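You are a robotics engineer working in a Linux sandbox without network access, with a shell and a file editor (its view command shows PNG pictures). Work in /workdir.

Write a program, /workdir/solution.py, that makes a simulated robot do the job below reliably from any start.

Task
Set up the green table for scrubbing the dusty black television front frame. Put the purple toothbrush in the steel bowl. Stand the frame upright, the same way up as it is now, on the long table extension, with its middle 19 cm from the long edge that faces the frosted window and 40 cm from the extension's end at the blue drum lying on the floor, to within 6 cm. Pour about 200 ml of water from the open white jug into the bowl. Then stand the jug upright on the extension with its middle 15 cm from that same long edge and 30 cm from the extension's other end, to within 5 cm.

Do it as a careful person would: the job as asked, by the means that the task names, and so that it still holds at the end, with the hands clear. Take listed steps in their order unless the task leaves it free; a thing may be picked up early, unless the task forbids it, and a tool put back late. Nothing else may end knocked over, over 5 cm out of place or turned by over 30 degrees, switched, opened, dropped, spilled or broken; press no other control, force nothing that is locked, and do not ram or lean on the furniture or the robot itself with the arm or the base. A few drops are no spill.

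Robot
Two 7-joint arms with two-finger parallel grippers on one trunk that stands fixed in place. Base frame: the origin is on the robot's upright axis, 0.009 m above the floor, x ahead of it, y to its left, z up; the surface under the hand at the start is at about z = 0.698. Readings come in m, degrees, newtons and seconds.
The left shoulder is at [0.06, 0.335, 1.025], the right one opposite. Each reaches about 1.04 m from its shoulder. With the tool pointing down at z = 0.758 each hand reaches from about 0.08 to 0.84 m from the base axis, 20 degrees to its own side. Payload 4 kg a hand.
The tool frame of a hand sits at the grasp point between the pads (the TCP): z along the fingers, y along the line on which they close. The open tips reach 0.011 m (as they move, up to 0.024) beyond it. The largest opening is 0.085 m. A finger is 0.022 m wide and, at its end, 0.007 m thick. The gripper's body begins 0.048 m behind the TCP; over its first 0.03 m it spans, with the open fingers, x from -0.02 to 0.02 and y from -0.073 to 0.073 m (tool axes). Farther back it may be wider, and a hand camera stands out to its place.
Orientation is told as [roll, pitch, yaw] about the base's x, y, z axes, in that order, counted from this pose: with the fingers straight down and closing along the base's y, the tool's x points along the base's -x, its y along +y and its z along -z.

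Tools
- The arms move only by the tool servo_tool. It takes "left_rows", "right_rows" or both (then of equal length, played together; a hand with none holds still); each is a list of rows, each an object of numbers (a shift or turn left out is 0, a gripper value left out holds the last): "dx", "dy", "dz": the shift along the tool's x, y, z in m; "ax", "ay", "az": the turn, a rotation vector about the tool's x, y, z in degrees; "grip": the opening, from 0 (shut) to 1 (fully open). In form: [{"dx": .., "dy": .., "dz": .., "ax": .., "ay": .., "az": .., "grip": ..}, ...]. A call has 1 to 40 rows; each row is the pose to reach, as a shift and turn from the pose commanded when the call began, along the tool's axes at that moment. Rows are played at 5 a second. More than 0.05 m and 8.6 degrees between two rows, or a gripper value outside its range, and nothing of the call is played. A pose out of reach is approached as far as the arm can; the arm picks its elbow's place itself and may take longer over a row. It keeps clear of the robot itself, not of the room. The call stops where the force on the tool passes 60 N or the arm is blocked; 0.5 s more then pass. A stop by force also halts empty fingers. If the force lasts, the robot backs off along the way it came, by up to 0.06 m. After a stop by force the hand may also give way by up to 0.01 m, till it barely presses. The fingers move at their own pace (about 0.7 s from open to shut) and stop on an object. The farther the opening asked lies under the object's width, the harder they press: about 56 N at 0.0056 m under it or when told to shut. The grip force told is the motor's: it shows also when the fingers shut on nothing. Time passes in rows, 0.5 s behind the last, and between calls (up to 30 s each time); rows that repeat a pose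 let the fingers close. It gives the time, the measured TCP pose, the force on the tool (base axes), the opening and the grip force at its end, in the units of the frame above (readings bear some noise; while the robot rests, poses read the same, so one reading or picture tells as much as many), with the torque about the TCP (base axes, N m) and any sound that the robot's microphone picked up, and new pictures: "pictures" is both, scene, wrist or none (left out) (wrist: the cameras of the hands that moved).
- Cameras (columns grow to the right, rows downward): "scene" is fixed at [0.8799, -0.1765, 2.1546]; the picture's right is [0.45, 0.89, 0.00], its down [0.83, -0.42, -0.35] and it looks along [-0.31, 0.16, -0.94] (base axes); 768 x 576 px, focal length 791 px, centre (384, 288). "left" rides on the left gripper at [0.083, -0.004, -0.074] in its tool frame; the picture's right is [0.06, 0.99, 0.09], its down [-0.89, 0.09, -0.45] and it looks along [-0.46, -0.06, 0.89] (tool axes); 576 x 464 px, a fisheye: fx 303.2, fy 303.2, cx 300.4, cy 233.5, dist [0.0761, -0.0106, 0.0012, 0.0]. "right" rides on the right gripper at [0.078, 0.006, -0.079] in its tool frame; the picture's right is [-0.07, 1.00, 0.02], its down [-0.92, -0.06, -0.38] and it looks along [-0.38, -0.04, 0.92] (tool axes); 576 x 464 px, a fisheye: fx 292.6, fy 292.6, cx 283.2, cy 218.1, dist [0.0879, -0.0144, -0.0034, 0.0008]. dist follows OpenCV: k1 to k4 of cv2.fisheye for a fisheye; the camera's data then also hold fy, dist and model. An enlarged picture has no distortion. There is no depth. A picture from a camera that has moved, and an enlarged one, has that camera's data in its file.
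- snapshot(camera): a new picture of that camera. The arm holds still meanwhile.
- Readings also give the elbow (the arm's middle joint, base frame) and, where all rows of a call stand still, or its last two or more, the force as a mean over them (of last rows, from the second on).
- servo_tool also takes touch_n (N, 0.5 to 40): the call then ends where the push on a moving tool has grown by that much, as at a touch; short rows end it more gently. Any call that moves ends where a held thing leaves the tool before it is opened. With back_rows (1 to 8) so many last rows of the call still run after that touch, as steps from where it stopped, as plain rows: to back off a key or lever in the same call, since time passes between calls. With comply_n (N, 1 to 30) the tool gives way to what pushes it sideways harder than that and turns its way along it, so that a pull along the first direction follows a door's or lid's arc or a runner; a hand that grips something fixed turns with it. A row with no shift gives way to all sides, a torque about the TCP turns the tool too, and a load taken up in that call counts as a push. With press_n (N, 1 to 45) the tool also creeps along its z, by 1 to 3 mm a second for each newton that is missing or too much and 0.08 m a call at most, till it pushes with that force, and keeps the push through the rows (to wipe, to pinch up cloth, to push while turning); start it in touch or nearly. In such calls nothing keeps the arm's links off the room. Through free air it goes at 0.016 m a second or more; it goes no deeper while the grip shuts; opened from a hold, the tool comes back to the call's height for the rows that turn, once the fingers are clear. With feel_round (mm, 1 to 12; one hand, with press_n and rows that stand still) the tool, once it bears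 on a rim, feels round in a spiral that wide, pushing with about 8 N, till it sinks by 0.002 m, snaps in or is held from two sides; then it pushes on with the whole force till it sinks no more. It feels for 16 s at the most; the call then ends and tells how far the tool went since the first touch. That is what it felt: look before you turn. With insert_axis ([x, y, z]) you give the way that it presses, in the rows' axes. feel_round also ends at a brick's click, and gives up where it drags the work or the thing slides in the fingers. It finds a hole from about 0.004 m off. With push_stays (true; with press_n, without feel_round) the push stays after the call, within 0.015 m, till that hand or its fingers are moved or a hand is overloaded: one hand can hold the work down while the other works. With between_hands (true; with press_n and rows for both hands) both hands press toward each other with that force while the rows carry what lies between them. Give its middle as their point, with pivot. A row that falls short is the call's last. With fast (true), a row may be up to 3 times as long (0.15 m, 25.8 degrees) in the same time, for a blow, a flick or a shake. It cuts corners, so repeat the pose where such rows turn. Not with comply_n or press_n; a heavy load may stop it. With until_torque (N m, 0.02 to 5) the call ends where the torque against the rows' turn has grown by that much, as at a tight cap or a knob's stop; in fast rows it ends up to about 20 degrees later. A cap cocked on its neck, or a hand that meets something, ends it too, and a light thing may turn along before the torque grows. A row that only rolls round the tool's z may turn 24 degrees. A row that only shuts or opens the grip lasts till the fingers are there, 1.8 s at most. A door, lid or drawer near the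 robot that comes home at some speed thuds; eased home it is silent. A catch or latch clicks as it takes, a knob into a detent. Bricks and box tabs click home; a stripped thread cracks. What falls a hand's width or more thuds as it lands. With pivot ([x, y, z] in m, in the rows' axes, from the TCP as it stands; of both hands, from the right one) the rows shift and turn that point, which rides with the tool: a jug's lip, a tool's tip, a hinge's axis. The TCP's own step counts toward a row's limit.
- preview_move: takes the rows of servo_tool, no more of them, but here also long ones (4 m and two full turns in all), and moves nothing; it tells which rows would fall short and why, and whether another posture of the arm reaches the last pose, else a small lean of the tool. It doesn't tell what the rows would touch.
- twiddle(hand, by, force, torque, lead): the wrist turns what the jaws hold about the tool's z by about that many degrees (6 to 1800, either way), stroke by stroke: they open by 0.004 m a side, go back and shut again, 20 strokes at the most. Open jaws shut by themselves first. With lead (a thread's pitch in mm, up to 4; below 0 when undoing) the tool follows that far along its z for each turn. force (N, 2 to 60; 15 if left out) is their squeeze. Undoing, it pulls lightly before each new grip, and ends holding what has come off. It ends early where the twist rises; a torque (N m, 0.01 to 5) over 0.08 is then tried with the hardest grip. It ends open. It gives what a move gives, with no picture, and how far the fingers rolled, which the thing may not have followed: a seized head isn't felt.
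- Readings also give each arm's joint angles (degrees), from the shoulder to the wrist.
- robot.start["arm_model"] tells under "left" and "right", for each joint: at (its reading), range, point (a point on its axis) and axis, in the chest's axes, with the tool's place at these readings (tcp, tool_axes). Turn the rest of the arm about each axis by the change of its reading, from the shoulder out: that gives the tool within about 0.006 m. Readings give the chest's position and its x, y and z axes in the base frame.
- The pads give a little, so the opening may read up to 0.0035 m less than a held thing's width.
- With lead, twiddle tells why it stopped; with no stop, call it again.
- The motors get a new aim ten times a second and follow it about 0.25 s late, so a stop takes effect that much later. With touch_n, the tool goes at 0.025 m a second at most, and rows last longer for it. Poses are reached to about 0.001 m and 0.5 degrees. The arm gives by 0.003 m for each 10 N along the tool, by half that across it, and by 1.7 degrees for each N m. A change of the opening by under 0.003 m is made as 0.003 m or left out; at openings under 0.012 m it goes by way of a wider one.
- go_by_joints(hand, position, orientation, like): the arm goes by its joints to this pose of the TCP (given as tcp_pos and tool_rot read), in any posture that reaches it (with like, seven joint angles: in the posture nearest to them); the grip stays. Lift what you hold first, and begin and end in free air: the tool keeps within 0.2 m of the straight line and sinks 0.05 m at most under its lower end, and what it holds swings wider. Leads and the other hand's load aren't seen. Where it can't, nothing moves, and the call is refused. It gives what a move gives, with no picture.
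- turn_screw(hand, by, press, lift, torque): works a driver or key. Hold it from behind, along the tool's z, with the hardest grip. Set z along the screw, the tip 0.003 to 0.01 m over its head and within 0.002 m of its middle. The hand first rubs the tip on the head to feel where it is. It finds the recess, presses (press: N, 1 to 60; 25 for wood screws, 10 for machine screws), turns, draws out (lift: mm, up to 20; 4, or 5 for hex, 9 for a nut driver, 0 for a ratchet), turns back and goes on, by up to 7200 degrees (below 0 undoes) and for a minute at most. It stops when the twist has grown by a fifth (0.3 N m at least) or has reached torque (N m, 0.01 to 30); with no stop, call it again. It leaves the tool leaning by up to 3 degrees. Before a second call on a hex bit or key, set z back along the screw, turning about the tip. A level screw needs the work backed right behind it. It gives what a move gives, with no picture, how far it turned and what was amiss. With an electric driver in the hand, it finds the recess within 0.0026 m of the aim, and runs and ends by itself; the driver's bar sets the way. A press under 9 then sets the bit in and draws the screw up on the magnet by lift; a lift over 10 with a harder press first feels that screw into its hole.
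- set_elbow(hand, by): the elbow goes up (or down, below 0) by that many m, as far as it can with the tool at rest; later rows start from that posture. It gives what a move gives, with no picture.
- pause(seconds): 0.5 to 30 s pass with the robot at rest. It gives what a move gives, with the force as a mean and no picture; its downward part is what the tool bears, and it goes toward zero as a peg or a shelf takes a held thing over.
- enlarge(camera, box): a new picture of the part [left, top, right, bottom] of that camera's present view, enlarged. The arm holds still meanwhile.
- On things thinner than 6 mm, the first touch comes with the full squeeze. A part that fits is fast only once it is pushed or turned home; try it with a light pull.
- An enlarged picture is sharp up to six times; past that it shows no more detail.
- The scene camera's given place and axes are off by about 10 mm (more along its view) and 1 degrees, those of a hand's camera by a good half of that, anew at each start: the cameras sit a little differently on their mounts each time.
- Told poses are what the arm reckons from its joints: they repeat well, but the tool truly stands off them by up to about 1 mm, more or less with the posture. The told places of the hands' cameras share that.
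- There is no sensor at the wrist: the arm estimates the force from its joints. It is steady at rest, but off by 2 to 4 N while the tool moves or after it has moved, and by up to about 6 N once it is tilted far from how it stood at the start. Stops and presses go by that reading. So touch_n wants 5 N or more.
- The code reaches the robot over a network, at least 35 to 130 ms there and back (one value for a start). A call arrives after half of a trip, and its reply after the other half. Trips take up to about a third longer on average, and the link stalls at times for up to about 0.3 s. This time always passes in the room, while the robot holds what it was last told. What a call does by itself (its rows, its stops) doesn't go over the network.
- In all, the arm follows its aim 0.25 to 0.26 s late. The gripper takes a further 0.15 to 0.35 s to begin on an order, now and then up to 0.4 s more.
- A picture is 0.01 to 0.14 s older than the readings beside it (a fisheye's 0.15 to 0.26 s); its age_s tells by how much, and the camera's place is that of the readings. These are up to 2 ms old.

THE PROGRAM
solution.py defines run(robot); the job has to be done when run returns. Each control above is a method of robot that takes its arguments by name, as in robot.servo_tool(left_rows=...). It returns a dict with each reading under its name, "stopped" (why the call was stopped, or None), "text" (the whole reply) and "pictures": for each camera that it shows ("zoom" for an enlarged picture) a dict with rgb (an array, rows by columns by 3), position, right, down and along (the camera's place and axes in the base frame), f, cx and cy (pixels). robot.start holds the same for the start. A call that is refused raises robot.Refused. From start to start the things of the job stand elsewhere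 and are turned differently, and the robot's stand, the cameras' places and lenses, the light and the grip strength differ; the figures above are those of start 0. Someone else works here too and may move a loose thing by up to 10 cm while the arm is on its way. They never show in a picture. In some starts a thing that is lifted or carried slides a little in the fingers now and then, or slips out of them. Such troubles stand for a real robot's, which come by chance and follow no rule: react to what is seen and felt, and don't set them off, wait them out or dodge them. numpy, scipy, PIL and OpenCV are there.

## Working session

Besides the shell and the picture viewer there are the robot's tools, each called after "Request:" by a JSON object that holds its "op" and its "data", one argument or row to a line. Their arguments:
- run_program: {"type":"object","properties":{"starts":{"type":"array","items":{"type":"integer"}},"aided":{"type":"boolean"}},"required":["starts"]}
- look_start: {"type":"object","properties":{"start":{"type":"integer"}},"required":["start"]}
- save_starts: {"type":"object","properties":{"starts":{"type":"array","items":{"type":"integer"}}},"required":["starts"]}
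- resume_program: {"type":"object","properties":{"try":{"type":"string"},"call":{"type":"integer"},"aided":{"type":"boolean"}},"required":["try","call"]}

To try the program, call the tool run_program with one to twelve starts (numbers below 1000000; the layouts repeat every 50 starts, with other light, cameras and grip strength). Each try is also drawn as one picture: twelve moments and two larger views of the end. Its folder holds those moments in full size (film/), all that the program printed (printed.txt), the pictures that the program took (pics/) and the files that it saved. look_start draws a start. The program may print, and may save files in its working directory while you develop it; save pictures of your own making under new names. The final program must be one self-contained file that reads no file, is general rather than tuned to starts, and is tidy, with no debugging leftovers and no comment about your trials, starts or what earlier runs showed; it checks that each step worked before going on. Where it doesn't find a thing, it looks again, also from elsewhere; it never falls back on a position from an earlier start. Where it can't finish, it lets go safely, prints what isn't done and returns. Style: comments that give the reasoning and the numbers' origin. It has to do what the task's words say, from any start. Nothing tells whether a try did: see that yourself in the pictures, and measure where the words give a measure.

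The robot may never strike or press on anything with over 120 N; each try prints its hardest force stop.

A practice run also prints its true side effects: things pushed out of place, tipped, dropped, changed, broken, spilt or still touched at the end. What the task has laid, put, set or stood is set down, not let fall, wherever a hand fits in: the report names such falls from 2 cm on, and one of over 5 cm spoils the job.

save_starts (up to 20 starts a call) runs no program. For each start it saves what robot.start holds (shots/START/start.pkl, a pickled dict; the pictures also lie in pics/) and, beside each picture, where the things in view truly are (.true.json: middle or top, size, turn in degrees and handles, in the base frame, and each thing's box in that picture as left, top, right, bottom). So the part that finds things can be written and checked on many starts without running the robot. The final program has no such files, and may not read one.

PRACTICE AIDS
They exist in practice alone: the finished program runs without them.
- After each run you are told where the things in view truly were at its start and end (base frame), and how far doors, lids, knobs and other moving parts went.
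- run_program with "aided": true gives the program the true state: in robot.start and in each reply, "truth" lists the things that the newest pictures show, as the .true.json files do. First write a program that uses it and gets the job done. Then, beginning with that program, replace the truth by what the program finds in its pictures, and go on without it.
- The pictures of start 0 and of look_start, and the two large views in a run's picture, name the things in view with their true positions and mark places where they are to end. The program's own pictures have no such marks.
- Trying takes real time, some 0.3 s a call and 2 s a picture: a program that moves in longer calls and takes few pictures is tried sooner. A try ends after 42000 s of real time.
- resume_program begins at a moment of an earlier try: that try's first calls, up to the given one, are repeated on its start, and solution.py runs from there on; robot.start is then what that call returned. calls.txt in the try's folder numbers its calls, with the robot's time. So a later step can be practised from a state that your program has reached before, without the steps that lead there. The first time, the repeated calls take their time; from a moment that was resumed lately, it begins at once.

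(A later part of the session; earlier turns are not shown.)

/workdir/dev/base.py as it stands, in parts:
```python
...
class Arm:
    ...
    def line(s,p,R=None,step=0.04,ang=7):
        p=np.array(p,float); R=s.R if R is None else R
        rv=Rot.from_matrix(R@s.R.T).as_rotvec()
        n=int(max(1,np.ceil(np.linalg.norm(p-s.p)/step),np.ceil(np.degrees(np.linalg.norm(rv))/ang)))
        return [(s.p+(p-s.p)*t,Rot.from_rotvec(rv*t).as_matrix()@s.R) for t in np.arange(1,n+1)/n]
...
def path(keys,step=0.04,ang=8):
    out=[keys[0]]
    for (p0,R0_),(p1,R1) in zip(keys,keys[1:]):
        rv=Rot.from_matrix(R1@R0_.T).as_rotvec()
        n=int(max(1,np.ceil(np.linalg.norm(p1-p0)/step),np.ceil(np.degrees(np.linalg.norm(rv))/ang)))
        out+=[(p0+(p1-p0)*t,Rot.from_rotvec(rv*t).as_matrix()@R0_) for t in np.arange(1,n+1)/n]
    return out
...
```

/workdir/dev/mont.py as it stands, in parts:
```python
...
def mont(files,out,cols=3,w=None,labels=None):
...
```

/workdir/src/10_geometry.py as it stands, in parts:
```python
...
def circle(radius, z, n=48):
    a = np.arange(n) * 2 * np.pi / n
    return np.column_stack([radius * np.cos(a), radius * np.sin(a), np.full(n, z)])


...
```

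Request:
{"op": "run_program", "data": {
  "starts": [0,1,3,4,5,6,7,8],
  "aided": true
}}

```text
start 0: the program ran to its end; ended at 166 s after 94 calls; force stops 0; side effects: none; picture: runs/014_start0/film.png
truly, at the start (base frame, m): purple toothbrush middle [0.744, 0.042, 0.706], turned 26.0 degrees; wash bowl middle [0.596, -0.142, 0.743], turned 8.0 degrees; television front frame middle [0.726, 0.262, 0.86], turned -69.0 degrees; table extension top [0.436, -0.044, 0.698], turned -88.0 degrees; water jug middle [0.338, -0.213, 0.83], turned -47.0 degrees
truly, at the end (base frame, m): purple toothbrush middle [0.627, -0.149, 0.758], turned 27.0 degrees; wash bowl middle [0.656, -0.137, 0.743], turned 8.0 degrees; television front frame middle [0.43, 0.191, 0.86], turned -73.0 degrees; table extension top [0.436, -0.044, 0.698], turned -88.0 degrees; water jug middle [0.338, -0.213, 0.83], turned -47.0 degrees
truly, parts that move: pliers handle turns from 0 (shut) to 32 (open) degrees: 0.1 at the start, 0.1 to 0.1 on the way, 0.1 at the end; television channel up key slides from 0 (shut) to 1 (open) mm: -0 at the start, -0 to -0 on the way, -0 at the end; television channel down key slides from 0 (shut) to 1 (open) mm: -0 at the start, -0 to -0 on the way, -0 at the end; television volume up key slides from 0 (shut) to 1 (open) mm: -0 at the start, -0 to -0 on the way, -0 at the end; television volume down key slides from 0 (shut) to 1 (open) mm: -0 at the start, -0 to -0 on the way, -0 at the end; television menu key slides from 0 (shut) to 1 (open) mm: -0 at the start, -0 to -0 on the way, -0 at the end; television power key slides from 0 (shut) to 1 (open) mm: -0 at the start, -0 to -0 on the way, -0 at the end
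e "solution.py", line 1258, in pour_water
    hold = take_jug(bench, top_grasps, turning_routes)
  File "solution.py", line 1245, in take_jug
    hold = Hold(bench, JUG, grasps, routes, JUG_OPENING, JUG_WIDTHS)
  File "solution.py", line 990, in __init__
    (_, self.arm, _, grasp), posture = self.plan(bench, shape, grasps, routes, opening)
                                       ~~~~~~~~~^^^^^^^^^^^^^^^^^^^^^^^^^^^^^^^^^^^^^^^
  File "solution.py", line 1013, in plan
    return bench.choose(ways, opening, shape)
           ~~~~~~~~~~~~^^^^^^^^^^^^^^^^^^^^^^
  File "solution.py", line 1357, in choose_
    w, q = choose(self, ways, *a, **k); note("WAY", "%.2f" % w[0], w[1].side, q.round()); return w, q
           ~~~~~~^^^^^^^^^^^^^^^^^^^^^
  File "solution.py", line 940, in choose
    raise Trouble("there is no clear way for the arm")
<run_path>.Trouble: there is no clear way for the arm

start 1: the program ran to its end; ended at 355 s after 224 calls; force stops 0; side effects: wash bowl tipped; wash bowl was pushed out of place; picture: runs/014_start1/film.png
truly, at the start (base frame, m): purple toothbrush middle [0.756, 0.082, 0.723], turned 27.0 degrees; wash bowl middle [0.619, -0.139, 0.76], turned -87.0 degrees; television front frame middle [0.736, 0.306, 0.88], turned -69.0 degrees; table extension top [0.443, -0.008, 0.715], turned -87.0 degrees; water jug middle [0.401, -0.155, 0.849], turned 5.0 degrees
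truly, at the end (base frame, m): purple toothbrush middle [0.559, -0.169, 0.752], turned 44.0 degrees; wash bowl middle [0.623, -0.135, 0.777], turned -64.0 degrees; television front frame middle [0.423, 0.229, 0.88], turned -58.0 degrees; table extension top [0.443, -0.008, 0.715], turned -87.0 degrees; water jug middle [0.445, -0.358, 0.849], turned -110.0 degrees
truly, parts that move: pliers handle turns from 0 (shut) to 32 (open) degrees: 0.1 at the start, 0.1 to 0.1 on the way, 0.1 at the end; television channel up key slides from 0 (shut) to 2 (open) mm: -0 at the start, -0 to -0 on the way, -0 at the end; television channel down key slides from 0 (shut) to 2 (open) mm: -0 at the start, -0 to -0 on the way, -0 at the end; television volume up key slides from 0 (shut) to 2 (open) mm: -0 at the start, -0 to -0 on the way, -0 at the end; television volume down key slides from 0 (shut) to 2 (open) mm: -0 at the start, -0 to -0 on the way, -0 at the end; television menu key slides from 0 (shut) to 2 (open) mm: -0 at the start, -0 to -0 on the way, -0 at the end; television power key slides from 0 (shut) to 2 (open) mm: -0 at the start, -0 to -0 on the way, -0 at the end

start 3: the program ran to its end; ended at 283 s after 168 calls; force stops 0; side effects: none; picture: runs/014_start3/film.png
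truly, at the start (base frame, m): purple toothbrush middle [0.822, 0.061, 0.732], turned 29.0 degrees; wash bowl middle [0.72, -0.136, 0.769], turned 87.0 degrees; television front frame middle [0.791, 0.283, 0.889], turned -66.0 degrees; table extension top [0.514, -0.044, 0.724], turned -84.0 degrees; water jug middle [0.417, -0.221, 0.858], turned -63.0 degrees
truly, at the end (base frame, m): purple toothbrush middle [0.697, -0.149, 0.785], turned 29.0 degrees; wash bowl middle [0.725, -0.133, 0.769], turned 87.0 degrees; television front frame middle [0.493, 0.189, 0.889], turned -84.0 degrees; table extension top [0.514, -0.044, 0.724], turned -84.0 degrees; water jug middle [0.509, -0.394, 0.858], turned -106.0 degrees
truly, parts that move: pliers handle turns from 0 (shut) to 32 (open) degrees: 0.1 at the start, 0.1 to 0.1 on the way, 0.1 at the end; television channel up key slides from 0 (shut) to 2 (open) mm: -0 at the start, -0 to -0 on the way, -0 at the end; television channel down key slides from 0 (shut) to 2 (open) mm: -0 at the start, -0 to -0 on the way, -0 at the end; television volume up key slides from 0 (shut) to 2 (open) mm: -0 at the start, -0 to -0 on the way, -0 at the end; television volume down key slides from 0 (shut) to 2 (open) mm: -0 at the start, -0 to -0 on the way, -0 at the end; television menu key slides from 0 (shut) to 2 (open) mm: -0 at the start, -0 to -0 on the way, -0 at the end; television power key slides from 0 (shut) to 2 (open) mm: -0 at the start, -0 to -0 on the way, -0 at the end

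start 4: the program ran to its end; ended at 283 s after 166 calls; force stops 0; side effects: none; picture: runs/014_start4/film.png
truly, at the start (base frame, m): purple toothbrush middle [0.745, -0.104, 0.731], turned 18.0 degrees; wash bowl middle [0.598, -0.293, 0.769], turned -106.0 degrees; television front frame middle [0.76, 0.124, 0.891], turned -77.0 degrees; table extension top [0.416, -0.145, 0.724], turned -96.0 degrees; water jug middle [0.348, -0.329, 0.86], turned -108.0 degrees
truly, at the end (base frame, m): purple toothbrush middle [0.569, -0.289, 0.785], turned 1.0 degrees; wash bowl middle [0.602, -0.292, 0.769], turned -106.0 degrees; television front frame middle [0.439, 0.102, 0.891], turned -82.0 degrees; table extension top [0.416, -0.145, 0.724], turned -96.0 degrees; water jug middle [0.337, -0.498, 0.86], turned -121.0 degrees
truly, parts that move: pliers handle turns from 0 (shut) to 32 (open) degrees: 0.1 at the start, 0.1 to 0.1 on the way, 0.1 at the end; television channel up key slides from 0 (shut) to 2 (open) mm: -0 at the start, -0 to -0 on the way, -0 at the end; television channel down key slides from 0 (shut) to 2 (open) mm: -0 at the start, -0 to -0 on the way, -0 at the end; television volume up key slides from 0 (shut) to 2 (open) mm: -0 at the start, -0 to -0 on the way, -0 at the end; television volume down key slides from 0 (shut) to 2 (open) mm: -0 at the start, -0 to -0 on the way, -0 at the end; television menu key slides from 0 (shut) to 2 (open) mm: -0 at the start, -0 to -0 on the way, -0 at the end; television power key slides from 0 (shut) to 2 (open) mm: -0 at the start, -0 to -0 on the way, -0 at the end

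start 5: the program ran to its end; ended at 271 s after 146 calls; force stops 0; side effects: wash bowl was pushed out of place; water jug is still touched; water jug stands propped on something; picture: runs/014_start5/film.png
truly, at the start (base frame, m): purple toothbrush middle [0.766, -0.081, 0.72], turned 18.0 degrees; wash bowl middle [0.649, -0.295, 0.757], turned 177.0 degrees; television front frame middle [0.78, 0.144, 0.876], turned -77.0 degrees; table extension top [0.443, -0.122, 0.712], turned -96.0 degrees; water jug middle [0.328, -0.2, 0.846], turned 160.0 degrees
truly, at the end (base frame, m): purple toothbrush middle [0.553, -0.36, 0.772], turned 18.0 degrees; wash bowl middle [0.584, -0.351, 0.757], turned 161.0 degrees; television front frame middle [0.49, 0.117, 0.876], turned -81.0 degrees; table extension top [0.443, -0.122, 0.712], turned -96.0 degrees; water jug middle [0.398, -0.315, 0.85], turned -98.0 degrees
truly, parts that move: television channel up key slides from 0 (shut) to 2 (open) mm: -0 at the start, -0 to -0 on the way, -0 at the end; pliers handle turns from 0 (shut) to 32 (open) degrees: 0.1 at the start, 0.1 to 0.1 on the way, 0.1 at the end; television channel down key slides from 0 (shut) to 2 (open) mm: -0 at the start, -0 to -0 on the way, -0 at the end; television volume up key slides from 0 (shut) to 2 (open) mm: -0 at the start, -0 to -0 on the way, -0 at the end; television volume down key slides from 0 (shut) to 2 (open) mm: -0 at the start, -0 to -0 on the way, -0 at the end; television menu key slides from 0 (shut) to 2 (open) mm: -0 at the start, -0 to -0 on the way, -0 at the end; television power key slides from 0 (shut) to 2 (open) mm: -0 at the start, -0 to -0 on the way, -0 at the end
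Traceback (most recent call last):
  File "solution.py", line 1369, in run
    try: _run(Proxy())
         ~~~~^^^^^^^^^
  File "solution.py", line 1307, in run
    pour_water(bench)
    ~~~~~~~~~~^^^^^^^
  File "solution.py", line 1263, in pour_water
    hold.carry(*route[:8])
    ~~~~~~~~~~^^^^^^^^^^^^
  File "solution.py", line 1362, in carry_
    try: carry(self, *a, **k)
         ~~~~~^^^^^^^^^^^^^^^
  File "solution.py", line 1042, in carry
    self.arm.move(*map(self.tool_at, places), step=step, angle=angle)
    ~~~~~~~~~~~~~^^^^^^^^^^^^^^^^^^^^^^^^^^^^^^^^^^^^^^^^^^^^^^^^^^^^
  File "solution.py", line 768, in move
    raise Trouble(f"the {self.side} arm fell short")
<run_path>.Trouble: the right arm fell short

start 6: the program ran to its end; ended at 300 s after 174 calls; force stops 0; side effects: none; picture: runs/014_start6/film.png
truly, at the start (base frame, m): purple toothbrush middle [0.741, -0.004, 0.728], turned 24.0 degrees; wash bowl middle [0.598, -0.203, 0.766], turned -161.0 degrees; television front frame middle [0.733, 0.221, 0.885], turned -72.0 degrees; table extension top [0.424, -0.077, 0.721], turned -90.0 degrees; water jug middle [0.343, -0.257, 0.855], turned -90.0 degrees
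truly, at the end (base frame, m): purple toothbrush middle [0.592, -0.226, 0.781], turned 20.0 degrees; wash bowl middle [0.622, -0.215, 0.766], turned -157.0 degrees; television front frame middle [0.426, 0.168, 0.885], turned -76.0 degrees; table extension top [0.424, -0.077, 0.721], turned -90.0 degrees; water jug middle [0.437, -0.369, 0.855], turned -140.0 degrees
truly, parts that move: pliers handle turns from 0 (shut) to 32 (open) degrees: 0.1 at the start, 0.1 to 0.1 on the way, 0.1 at the end; television channel up key slides from 0 (shut) to 2 (open) mm: -0 at the start, -0 to -0 on the way, -0 at the end; television channel down key slides from 0 (shut) to 2 (open) mm: -0 at the start, -0 to -0 on the way, -0 at the end; television volume up key slides from 0 (shut) to 2 (open) mm: -0 at the start, -0 to -0 on the way, -0 at the end; television volume down key slides from 0 (shut) to 2 (open) mm: -0 at the start, -0 to -0 on the way, -0 at the end; television menu key slides from 0 (shut) to 2 (open) mm: -0 at the start, -0 to -0 on the way, -0 at the end; television power key slides from 0 (shut) to 2 (open) mm: -0 at the start, -0 to -0 on the way, -0 at the end

start 7: the program ran to its end; ended at 305 s after 182 calls; force stops 0; side effects: spilled 235 ml or g; wash bowl was pushed out of place; toothbrush was dropped, not set down; something was spilt; purple toothbrush was let fall 7 cm into its place; picture: runs/014_start7/film.png
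truly, at the start (base frame, m): purple toothbrush middle [0.803, 0.094, 0.719], turned 26.0 degrees; wash bowl middle [0.661, -0.099, 0.755], turned 8.0 degrees; television front frame middle [0.786, 0.315, 0.873], turned -69.0 degrees; table extension top [0.494, 0.009, 0.711], turned -88.0 degrees; water jug middle [0.397, -0.165, 0.843], turned -93.0 degrees
truly, at the end (base frame, m): purple toothbrush middle [0.575, -0.217, 0.716], turned -4.0 degrees; wash bowl middle [0.745, -0.135, 0.755], turned 31.0 degrees; television front frame middle [0.496, 0.232, 0.873], turned -58.0 degrees; table extension top [0.494, 0.009, 0.711], turned -88.0 degrees; water jug middle [0.541, -0.372, 0.843], turned -159.0 degrees
truly, parts that move: pliers handle turns from 0 (shut) to 32 (open) degrees: 0.1 at the start, 0.1 to 0.1 on the way, 0.1 at the end; television channel up key slides from 0 (shut) to 1 (open) mm: -0 at the start, -0 to -0 on the way, -0 at the end; television channel down key slides from 0 (shut) to 1 (open) mm: -0 at the start, -0 to -0 on the way, -0 at the end; television volume up key slides from 0 (shut) to 1 (open) mm: -0 at the start, -0 to -0 on the way, -0 at the end; television volume down key slides from 0 (shut) to 1 (open) mm: -0 at the start, -0 to -0 on the way, -0 at the end; television menu key slides from 0 (shut) to 1 (open) mm: -0 at the start, -0 to -0 on the way, -0 at the end; television power key slides from 0 (shut) to 1 (open) mm: -0 at the start, -0 to -0 on the way, -0 at the end

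start 8: the program ran to its end; ended at 225 s after 123 calls; force stops 0; side effects: water jug is still touched; picture: runs/014_start8/film.png
truly, at the start (base frame, m): purple toothbrush middle [0.791, 0.03, 0.733], turned 28.0 degrees; wash bowl middle [0.687, -0.186, 0.771], turned 172.0 degrees; television front frame middle [0.766, 0.253, 0.89], turned -68.0 degrees; table extension top [0.479, -0.065, 0.726], turned -86.0 degrees; water jug middle [0.377, -0.224, 0.86], turned -22.0 degrees
truly, at the end (base frame, m): purple toothbrush middle [0.656, -0.196, 0.786], turned 28.0 degrees; wash bowl middle [0.688, -0.185, 0.771], turned 172.0 degrees; television front frame middle [0.459, 0.162, 0.89], turned -71.0 degrees; water jug middle [0.401, -0.256, 0.86], turned -90.0 degrees
truly, parts that move: pliers handle turns from 0 (shut) to 32 (open) degrees: 0.1 at the start, 0.1 to 0.1 on the way, 0.1 at the end; television channel up key slides from 0 (shut) to 2 (open) mm: -0 at the start, -0 to -0 on the way, -0 at the end; television channel down key slides from 0 (shut) to 2 (open) mm: -0 at the start, -0 to -0 on the way, -0 at the end; television volume up key slides from 0 (shut) to 2 (open) mm: -0 at the start, -0 to -0 on the way, -0 at the end; television volume down key slides from 0 (shut) to 2 (open) mm: -0 at the start, -0 to -0 on the way, -0 at the end; television menu key slides from 0 (shut) to 2 (open) mm: -0 at the start, -0 to -0 on the way, -0 at the end; television power key slides from 0 (shut) to 2 (open) mm: -0 at the start, -0 to -0 on the way, -0 at the end
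Traceback (most recent call last):
  File "solution.py", line 1369, in run
    try: _run(Proxy())
         ~~~~^^^^^^^^^
  File "solution.py", line 1307, in run
    pour_water(bench)
    ~~~~~~~~~~^^^^^^^
  File "solution.py", line 1261, in pour_water
    hold = take_jug(bench, side_grasps, pouring_routes)
  File "solution.py", line 1248, in take_jug
    hold.shut()
    ~~~~~~~~~^^
  File "solution.py", line 1024, in shut
    self.check()
    ~~~~~~~~~~^^
  File "solution.py", line 1032, in check
    raise Trouble(f"the {self.shape.name} isn't in the fingers")
<run_path>.Trouble: the jug isn't in the fingers
```

```bash
cd /workdir && cat > lg <<'E'
#!/bin/sh
# lg RUN from to : compact log
awk -v a=${2:-0} -v b=${3:-9999} '$1>=a && $1<=b' /workdir/runs/$1/log.txt | grep -v -e go_by -e ' pause' -e ' FF' -e ' WAY' | sed -e 's/television //; s/\[ *-\?[0-9]* *-\?[0-9]* *-\?[0-9]* *-\?[0-9]* *-\?[0-9]* *-\?[0-9]* *-\?[0-9]*\]//; s/  */ /g; s/ (n[0-9]*)//; s/the force on the tool changed.*/touch/' | cut -c1-170
E
chmod +x lg; ./lg 014_start7 41 125 | grep -v -e 'SPOT frame' | head -70
```

```text
 41 90.5 servo r 3 [0.744, 0.065, 0.8168] F [0.7, 0.7, -0.3] w 0.0315 0.1 
 42 91.9 servo r 4 [0.7834, 0.0826, 0.7498] F [1.3, 0.1, -1.1] w 0.0315 0.2 
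 43 95.0 servo r 19 [0.7834, 0.0835, 0.7367] F [-1.1, -0.5, 1.4] w 0.0315 0.5 STOP stopped in row 13 (right hand): touch
 44 95.9 servo r 1 [0.7829, 0.0828, 0.7446] F [0.9, 1.2, -1.1] w 0.0315 0.1 
 45 96.7 servo r 1 [0.784, 0.0839, 0.7397] F [1.0, 0.3, 0.3] w 0.0315 0.0 
 46 98.5 servo r 3 [0.7839, 0.0839, 0.7398] F [0.8, 0.1, 1.5] w 0.0107 50.5 
 47 102.6 servo r 17 [0.6261, -0.1127, 0.886] F [0.5, 0.0, -0.6] w 0.0107 51.0 
 48 102.6 HELD toothbrush err [-2. -1. 1.] yaw 0.1 tilt 33 mytilt 33
 51 102.6 SPOT bowl True m0.54 [ 0.6599 -0.0973] 0.0 s0.950 err [-1. 2. 1.] yaw 0.0 tilt 0 0.4s
 52 105.2 servo r 5 [0.6267, -0.1121, 0.8156] F [0.8, 0.9, 0.1] w 0.0107 49.9 
 53 105.2 HELD toothbrush err [-1. -1. 2.] yaw 0.0 tilt 33 mytilt 33
 54 108.1 servo r 11 [0.6265, -0.1125, 0.8001] F [0.6, -0.4, 1.7] w 0.0107 50.3 
 55 109.7 servo r 3 [0.6265, -0.1127, 0.7991] F [0.1, -0.2, -0.6] w 0.0325 0.2 
 56 111.1 servo r 4 [0.6266, -0.1127, 0.9395] F [-0.3, -0.2, -1.6] w 0.0325 0.1 
 67 129.9 servo l 3 [0.7749, 0.2927, 1.0227] F [2.9, -4.0, 0.2] w 0.0853 0.0 
 70 129.9 SPOT jug True m0.51 [ 0.3977 -0.1644] -94.0 s0.991 err [1. 1. 1.] yaw -1.0 tilt 0 1.3s
 70 129.9 SPOT bowl True m0.55 [ 0.6631 -0.0975] 0.0 s0.943 err [ 0. -1. 1.] yaw 0.0 tilt 0 0.1s
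 71 136.5 servo l 7 [0.849, 0.3475, 1.0226] F [3.0, -5.3, -1.5] w 0.0853 0.0 
 72 138.5 servo l 3 [0.849, 0.3472, 1.0222] F [1.5, -3.3, -6.1] w 0.0335 51.2 
 73 140.4 servo l 6 [0.8492, 0.3478, 1.0492] F [1.0, -4.8, -4.9] w 0.0335 51.0 
 74 140.4 HELD frame err [-5. 7. -4.] yaw -0.4 tilt 0 mytilt 0
 75 145.3 servo l 21 [0.5509, 0.2763, 1.048] F [2.4, -3.6, -5.5] w 0.0335 50.9 
 76 145.3 HELD frame err [-6. 5. -3.] yaw -0.1 tilt 0 mytilt 0
 77 150.4 servo l 25 [0.5508, 0.2761, 1.0179] F [1.9, -5.5, -3.7] w 0.0335 51.1 STOP stopped in row 22 (left hand): touch
 78 152.4 servo l 3 [0.5508, 0.2761, 1.0171] F [2.3, -5.4, -0.9] w 0.0848 0.0 
 79 154.0 servo l 5 [0.5056, 0.2363, 1.0178] F [2.1, -4.1, -1.4] w 0.0848 0.0 
 88 162.5 SPOT jug True m0.51 [ 0.3976 -0.1643] -93.8 s0.991 err [1. 1. 1.] yaw -0.8 tilt 0 1.2s
 92 178.3 servo r 3 [0.3876, -0.3136, 0.9089] F [1.4, 0.1, -2.8] w 0.0853 0.0 
 95 178.3 SPOT jug True m0.44 [ 0.3975 -0.1646] -93.9 s0.987 err [1. 0. 1.] yaw -0.9 tilt 0 1.4s
 95 178.3 SPOT bowl True m0.41 [ 0.6607 -0.0974] 0.0 s0.938 err [-2. -0. 1.] yaw 0.0 tilt 0 0.1s
 96 185.1 servo r 3 [0.3876, -0.3137, 0.9089] F [1.5, 0.1, -2.8] w 0.0605 0.0 
 97 187.1 servo r 7 [0.3936, -0.2262, 0.8847] F [0.3, 0.6, -0.9] w 0.0605 0.1 
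 98 189.1 servo r 3 [0.3936, -0.2264, 0.8849] F [1.1, 1.4, -1.2] w 0.0232 51.0 
 99 190.9 servo r 6 [0.3939, -0.2269, 0.9094] F [0.3, 0.7, -11.5] w 0.0232 51.4 
100 190.9 HELD jug err [2. 4. 6.] yaw -1.1 tilt 5 mytilt 0
101 195.0 servo r 15 [0.4694, -0.1268, 0.9094] F [-0.1, 1.4, -12.2] w 0.0232 51.2 
102 195.0 HELD jug err [2. 5. 9.] yaw -2.0 tilt 7 mytilt 0
103 203.6 servo r 39 [0.5406, -0.1385, 0.8798] F [0.6, 0.5, -10.7] w 0.0235 50.8 
104 203.6 HELD jug err [-11. 1. 25.] yaw 12.1 tilt 78 mytilt 78
105 204.8 servo r 2 [0.5424, -0.139, 0.8786] F [0.4, 0.7, -11.1] w 0.0235 50.4 
109 209.2 POURED 81 -204.21184320266912 -45.500880363265544
110 210.3 servo r 2 [0.5451, -0.1392, 0.8798] F [0.7, 1.0, -11.7] w 0.024 50.9 
114 214.7 POURED 84 -84.70948012232384 -17.699935131127713
115 215.7 servo r 2 [0.5471, -0.1402, 0.8798] F [1.3, -0.2, -11.9] w 0.024 50.2 
119 220.2 POURED 87 -2.6000865764592618 -0.5346196121612896
120 221.2 servo r 2 [0.549, -0.1405, 0.8803] F [0.9, 0.5, -11.5] w 0.024 51.0 
124 225.6 POURED 90 1.311277916782501 0.2780094523213754
125 226.6 servo r 2 [0.5502, -0.1411, 0.8809] F [0.4, 0.6, -11.8] w 0.024 50.8 
```

View /workdir/runs/014_start7/film.png

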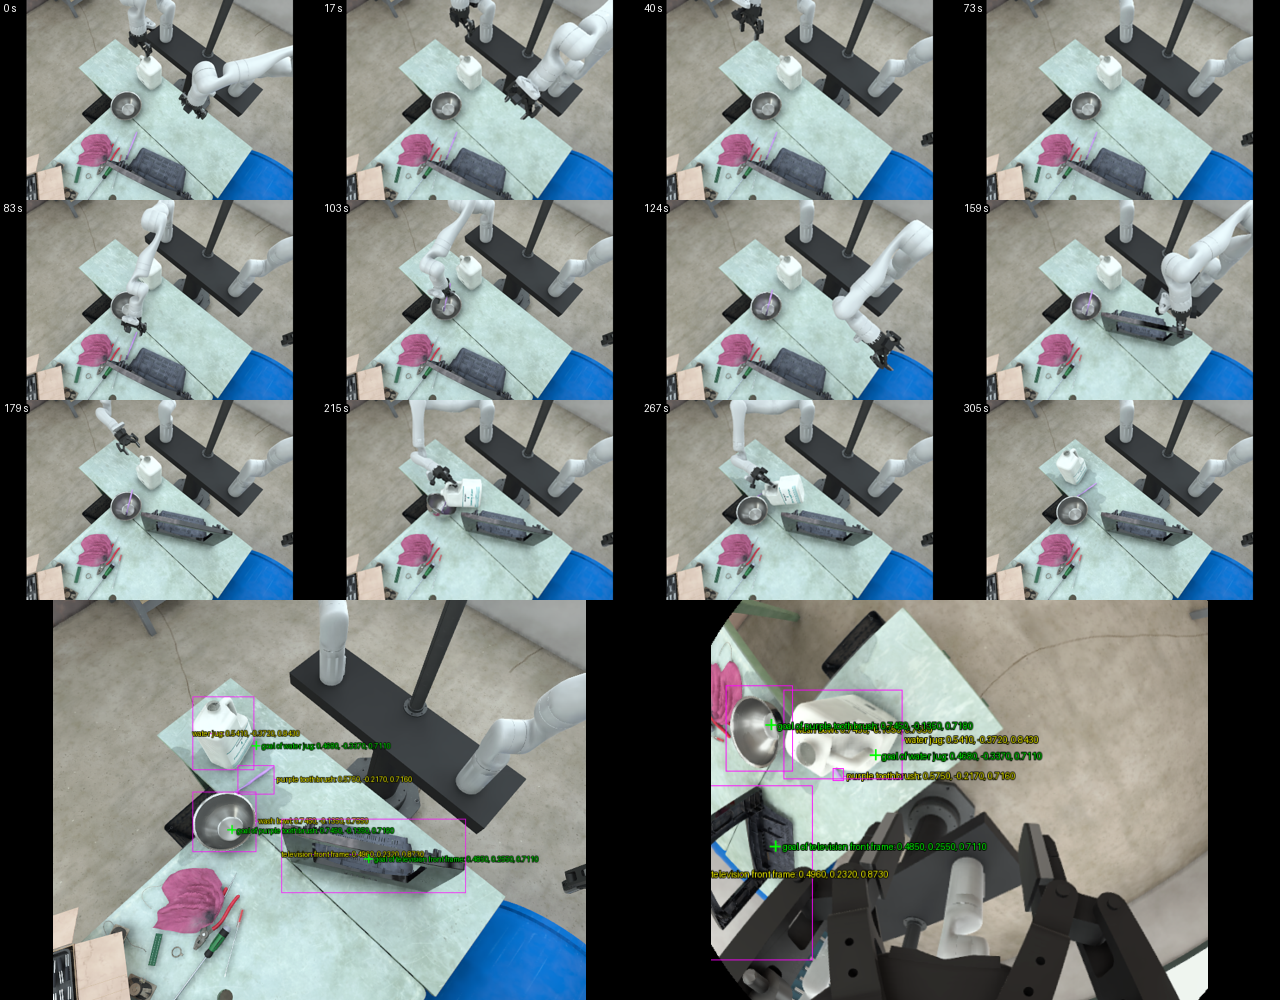

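```bash
cd /workdir
for s in 1 3 4 5 6 7 8; do echo "== $s"; ./lg 014_start$s 80 | grep -e 'HELD jug' -e TROUBLE | cut -d' ' -f1,5- | tr '\n' ';' | sed 's/err //g; s/mytilt/my/g'; echo; grep POURED runs/014_start$s/log.txt | awk '{printf "%s:%.0f(%.0f) ",$4,$5,$6}'; echo; done; ./lg 014_start8 92 123; ./lg 014_start0 28 | grep -e bowl -e jug -e TROU
```

```text
== 1
 there is no clear way for the arm;100 [-13. -2. 14.] yaw 0.3 tilt 13 my 0;102 [ 1. 13. 16.] yaw -0.8 tilt 13 my 1;125 [ 3. 13. 39.] yaw -1.6 tilt 11 my 0;127 [ 4. 1. 29.] yaw -2.7 tilt 0 my 1;129 [20. 1. 28.] yaw 4.8 tilt 70 my 77;212 [-18. 3. 28.] yaw 13.2 tilt 1 my 3;218 [-19. 1. 24.] yaw 13.1 tilt 4 my 1;
81:-28(-7) 84:0(0) 87:67(6) 90:89(3) 93:-13(-23) 96:16(3) 99:33(3) 102:93(5) 105:56(-10) 108:65(5) 111:179(5) 114:175(-2) 117:175(0) 120:224(12) 
== 3
100 [2. 1. 0.] yaw -1.3 tilt 0 my 0;102 [2. 1. 1.] yaw -0.8 tilt 0 my 0;104 [ 1. 1. -1.] yaw -0.2 tilt 78 my 78;156 [0. 0. 1.] yaw -0.5 tilt 1 my 0;162 [1. 1. 1.] yaw -0.2 tilt 1 my 1;
81:-21(-4) 84:-3(-1) 87:-6(-1) 90:0(0) 93:3(1) 96:-17(-4) 99:77(5) 102:89(-0) 105:215(29) 
== 4
102 [-1. 1. -1.] yaw -0.6 tilt 1 my 1;104 [-0. 1. -1.] yaw -0.2 tilt 0 my 0;106 [-2. 1. -0.] yaw 0.1 tilt 78 my 78;153 [-1. 1. -1.] yaw 0.3 tilt 0 my 0;159 [-1. 1. -1.] yaw 0.9 tilt 1 my 0;
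81:3(1) 84:42(0) 87:44(0) 90:30(-4) 93:22(-1) 96:32(2) 99:194(6) 
== 5
104 is no clear way for the arm;119 [ 5. -2. 10.] yaw -0.1 tilt 6 my 0;122 [-2. 12. 18.] yaw 1.3 tilt 10 my 0;144 [-1. 12. 45.] yaw -0.4 tilt 5 my 1;145 right arm fell short;146 [ 1. 3. 41.] yaw -0.9 tilt 4 my 3;

== 6
112 [1. 0. 0.] yaw -0.9 tilt 0 my 0;114 [ 0. -0. 0.] yaw -0.9 tilt 0 my 0;116 [ 2. -0. 4.] yaw -0.1 tilt 77 my 78;162 [-33. 3. -25.] yaw 31.2 tilt 22 my 0;168 [-34. 6. -23.] yaw 30.9 tilt 21 my 0;
81:-46(-9) 84:-4(-1) 87:1(0) 90:35(0) 93:30(-1) 96:36(1) 99:53(3) 102:184(15) 
== 7
100 [2. 4. 6.] yaw -1.1 tilt 5 my 0;102 [2. 5. 9.] yaw -2.0 tilt 7 my 0;104 [-11. 1. 25.] yaw 12.1 tilt 78 my 78;170 [-57. 56. 2.] yaw 77.2 tilt 5 my 1;176 [-66. 46. 0.] yaw 77.4 tilt 3 my 1;
81:-204(-46) 84:-85(-18) 87:-3(-1) 90:1(0) 93:-9(-2) 96:-6(-1) 99:-5(-1) 102:-3(-1) 105:49(6) 108:185(5) 111:247(13) 
== 8
 there is no clear way for the arm;100 [-9. 6. 19.] yaw -2.1 tilt 11 my 0;102 [ 4. 11. 19.] yaw -2.7 tilt 11 my 0;123 jug isn't in the fingers;

 92 168.1 servo r 3 [0.4402, -0.2468, 1.0134] F [-0.8, 0.4, 0.6] w 0.0852 0.0 
 95 168.1 SPOT frame True m0.38 [0.4591 0.1612] -71.2 s1.002 err [ 0. -1. -0.] yaw -0.2 tilt 0 2.5s
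 95 168.1 SPOT jug True m0.44 [ 0.3777 -0.2226] -23.2 s0.999 err [1. 1. 2.] yaw -1.2 tilt 0 1.1s
 95 168.1 SPOT bowl True m0.43 [ 0.6864 -0.1803] 0.0 s0.954 err [-2. 5. 2.] yaw 0.0 tilt 0 0.1s
 96 173.3 servo r 3 [0.4402, -0.2468, 1.0134] F [-0.8, 0.4, 0.6] w 0.0604 0.1 
 97 175.6 servo r 7 [0.4398, -0.249, 0.9232] F [0.0, 0.2, 1.5] w 0.0604 0.0 
 98 177.3 servo r 3 [0.4402, -0.2493, 0.923] F [0.9, -0.2, 3.9] w 0.0244 63.7 
 99 179.0 servo r 6 [0.4395, -0.2495, 0.9489] F [-0.8, -0.2, -8.6] w 0.0244 63.4 
100 179.0 HELD jug err [-9. 6. 19.] yaw -2.1 tilt 11 mytilt 0
101 184.7 servo r 25 [0.4189, -0.2889, 0.9484] F [1.0, 0.6, -6.6] w 0.0244 63.6 
102 184.7 HELD jug err [ 4. 11. 19.] yaw -2.7 tilt 11 mytilt 0
103 185.9 servo r 26 [0.4183, -0.2889, 0.9489] F [0.7, 0.3, -6.7] w 0.0244 63.7 STOP stopped in row 3 (right hand): touch
104 187.6 servo r 3 [0.4185, -0.2894, 0.9481] F [-1.6, -2.9, -0.7] w 0.0604 0.0 
105 189.0 servo r 4 [0.4181, -0.2885, 1.0086] F [-0.9, -0.1, -0.8] w 0.0604 0.0 
112 207.3 servo r 3 [0.4261, -0.3707, 0.9517] F [0.0, -1.3, -0.1] w 0.0852 0.1 
115 207.3 SPOT frame True m0.38 [0.459 0.1606] -71.4 s0.998 err [ 0. -1. -0.] yaw -0.4 tilt 0 3.0s
115 207.3 SPOT jug True m0.27 [ 0.4052 -0.249 ] -89.9 s0.931 err [ 4. 5. 28.] yaw 0.1 tilt 0 1.4s
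115 207.3 SPOT bowl True m0.44 [ 0.6882 -0.184 ] 0.0 s0.941 err [0. 1. 2.] yaw 0.0 tilt 0 0.1s
117 215.2 servo r 3 [0.4057, -0.3947, 0.9409] F [-0.2, -0.8, 0.2] w 0.0852 0.0 
120 215.2 SPOT frame True m0.38 [0.4591 0.1574] -71.3 s0.991 err [ 0. -5. -0.] yaw -0.3 tilt 0 2.9s
120 215.2 SPOT jug True m0.28 [ 0.4046 -0.2484] -91.8 s0.929 err [ 4. 6. 28.] yaw -1.8 tilt 0 1.3s
120 215.2 SPOT bowl True m0.43 [ 0.6876 -0.1841] 0.0 s0.940 err [-0. 1. 2.] yaw 0.0 tilt 0 0.0s
121 221.2 servo r 3 [0.4057, -0.3947, 0.9409] F [-0.1, -0.7, 0.2] w 0.0604 0.2 
122 223.1 servo r 7 [0.4022, -0.3073, 0.9172] F [-1.2, -1.8, 0.4] w 0.0604 0.0 
123 225.1 servo r 3 [0.4028, -0.3068, 0.9159] F [-1.2, 0.4, 1.0] w 0.0304 51.0 
123 225.1 TROUBLE the jug isn't in the fingers
 29 49.1 SPOT jug False m0.21 6.7s
 29 49.1 SPOT bowl True m0.48 [ 0.5968 -0.139 ] 0.0 s0.946 err [ 1. 3. -2.] yaw 0.0 tilt 0 0.3s
 32 49.1 SPOT bowl True m0.52 [ 0.5937 -0.1405] 0.0 s0.942 err [-2. 2. -2.] yaw 0.0 tilt 0 0.3s
 41 81.8 SPOT bowl True m0.47 [ 0.6518 -0.1352] 0.0 s0.950 err [-1. 4. -2.] yaw 0.0 tilt 0 0.1s
 46 89.4 SPOT bowl True m0.47 [ 0.6515 -0.1352] 0.0 s0.950 err [-1. 4. -2.] yaw 0.0 tilt 0 0.1s
 57 106.5 SPOT bowl True m0.51 [ 0.6531 -0.1397] 0.0 s0.964 err [ 0. -1. -2.] yaw 0.0 tilt 0 0.3s
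 76 132.7 SPOT bowl True m0.52 [ 0.6555 -0.1398] 0.0 s0.948 err [-1. -3. -2.] yaw 0.0 tilt 0 0.1s
 94 163.4 SPOT jug True m0.26 [ 0.6493 -0.1341] 72.2 s1.016 err [311. 79. -2.] yaw 119.2 tilt 0 3.8s
 94 163.4 TROUBLE there is no clear way for the arm
 94 163.4 TROUBLE there is no clear way for the arm
```

```bash
cd /workdir && cat > dev/ff.py <<'E'
import sys,numpy as np,cv2
sys.path.insert(0,'dev'); from mont import mont
ims=[]
for r in sys.argv[1:]:
    d=np.array([l.split()[3:6] for l in open(f'runs/{r}/log.txt') if ' FF ' in l],float)
    im=np.full((330,760,3),255,np.uint8); t=(d[:,0]-d[0,0])*8+10; y=165-(d[:,2]-d[:,2].mean())*70
    for k in range(-4,5): cv2.line(im,(0,165+35*k),(760,165+35*k),(220,220,220))
    for i in range(len(d)):
        cv2.circle(im,(int(t[i]),int(y[i])),2,(0,0,200),-1)
        if i and d[i,1]==d[i-1,1]: cv2.line(im,(int(t[i]),int(y[i])),(int(t[i-1]),int(y[i-1])),(0,0,0))
        else: cv2.putText(im,'%.0f'%d[i,1],(int(t[i]),322),0,0.4,(0,0,0))
    cv2.putText(im,r,(640,14),0,0.5,(0,0,0)); ims.append(im)
mont(ims,'/tmp/a.png',2)
E
rm -f /tmp/a.png; python3 dev/ff.py 014_start3 014_start4 014_start6 014_start7; ls -l --time-style=+%H:%M runs/014_start*/log.txt | awk '{print $6,$7}'
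```

```text
01:12 runs/014_start0/log.txt
01:58 runs/014_start1/log.txt
02:10 runs/014_start3/log.txt
01:57 runs/014_start4/log.txt
01:14 runs/014_start5/log.txt
02:19 runs/014_start6/log.txt
02:03 runs/014_start7/log.txt
01:14 runs/014_start8/log.txt
```

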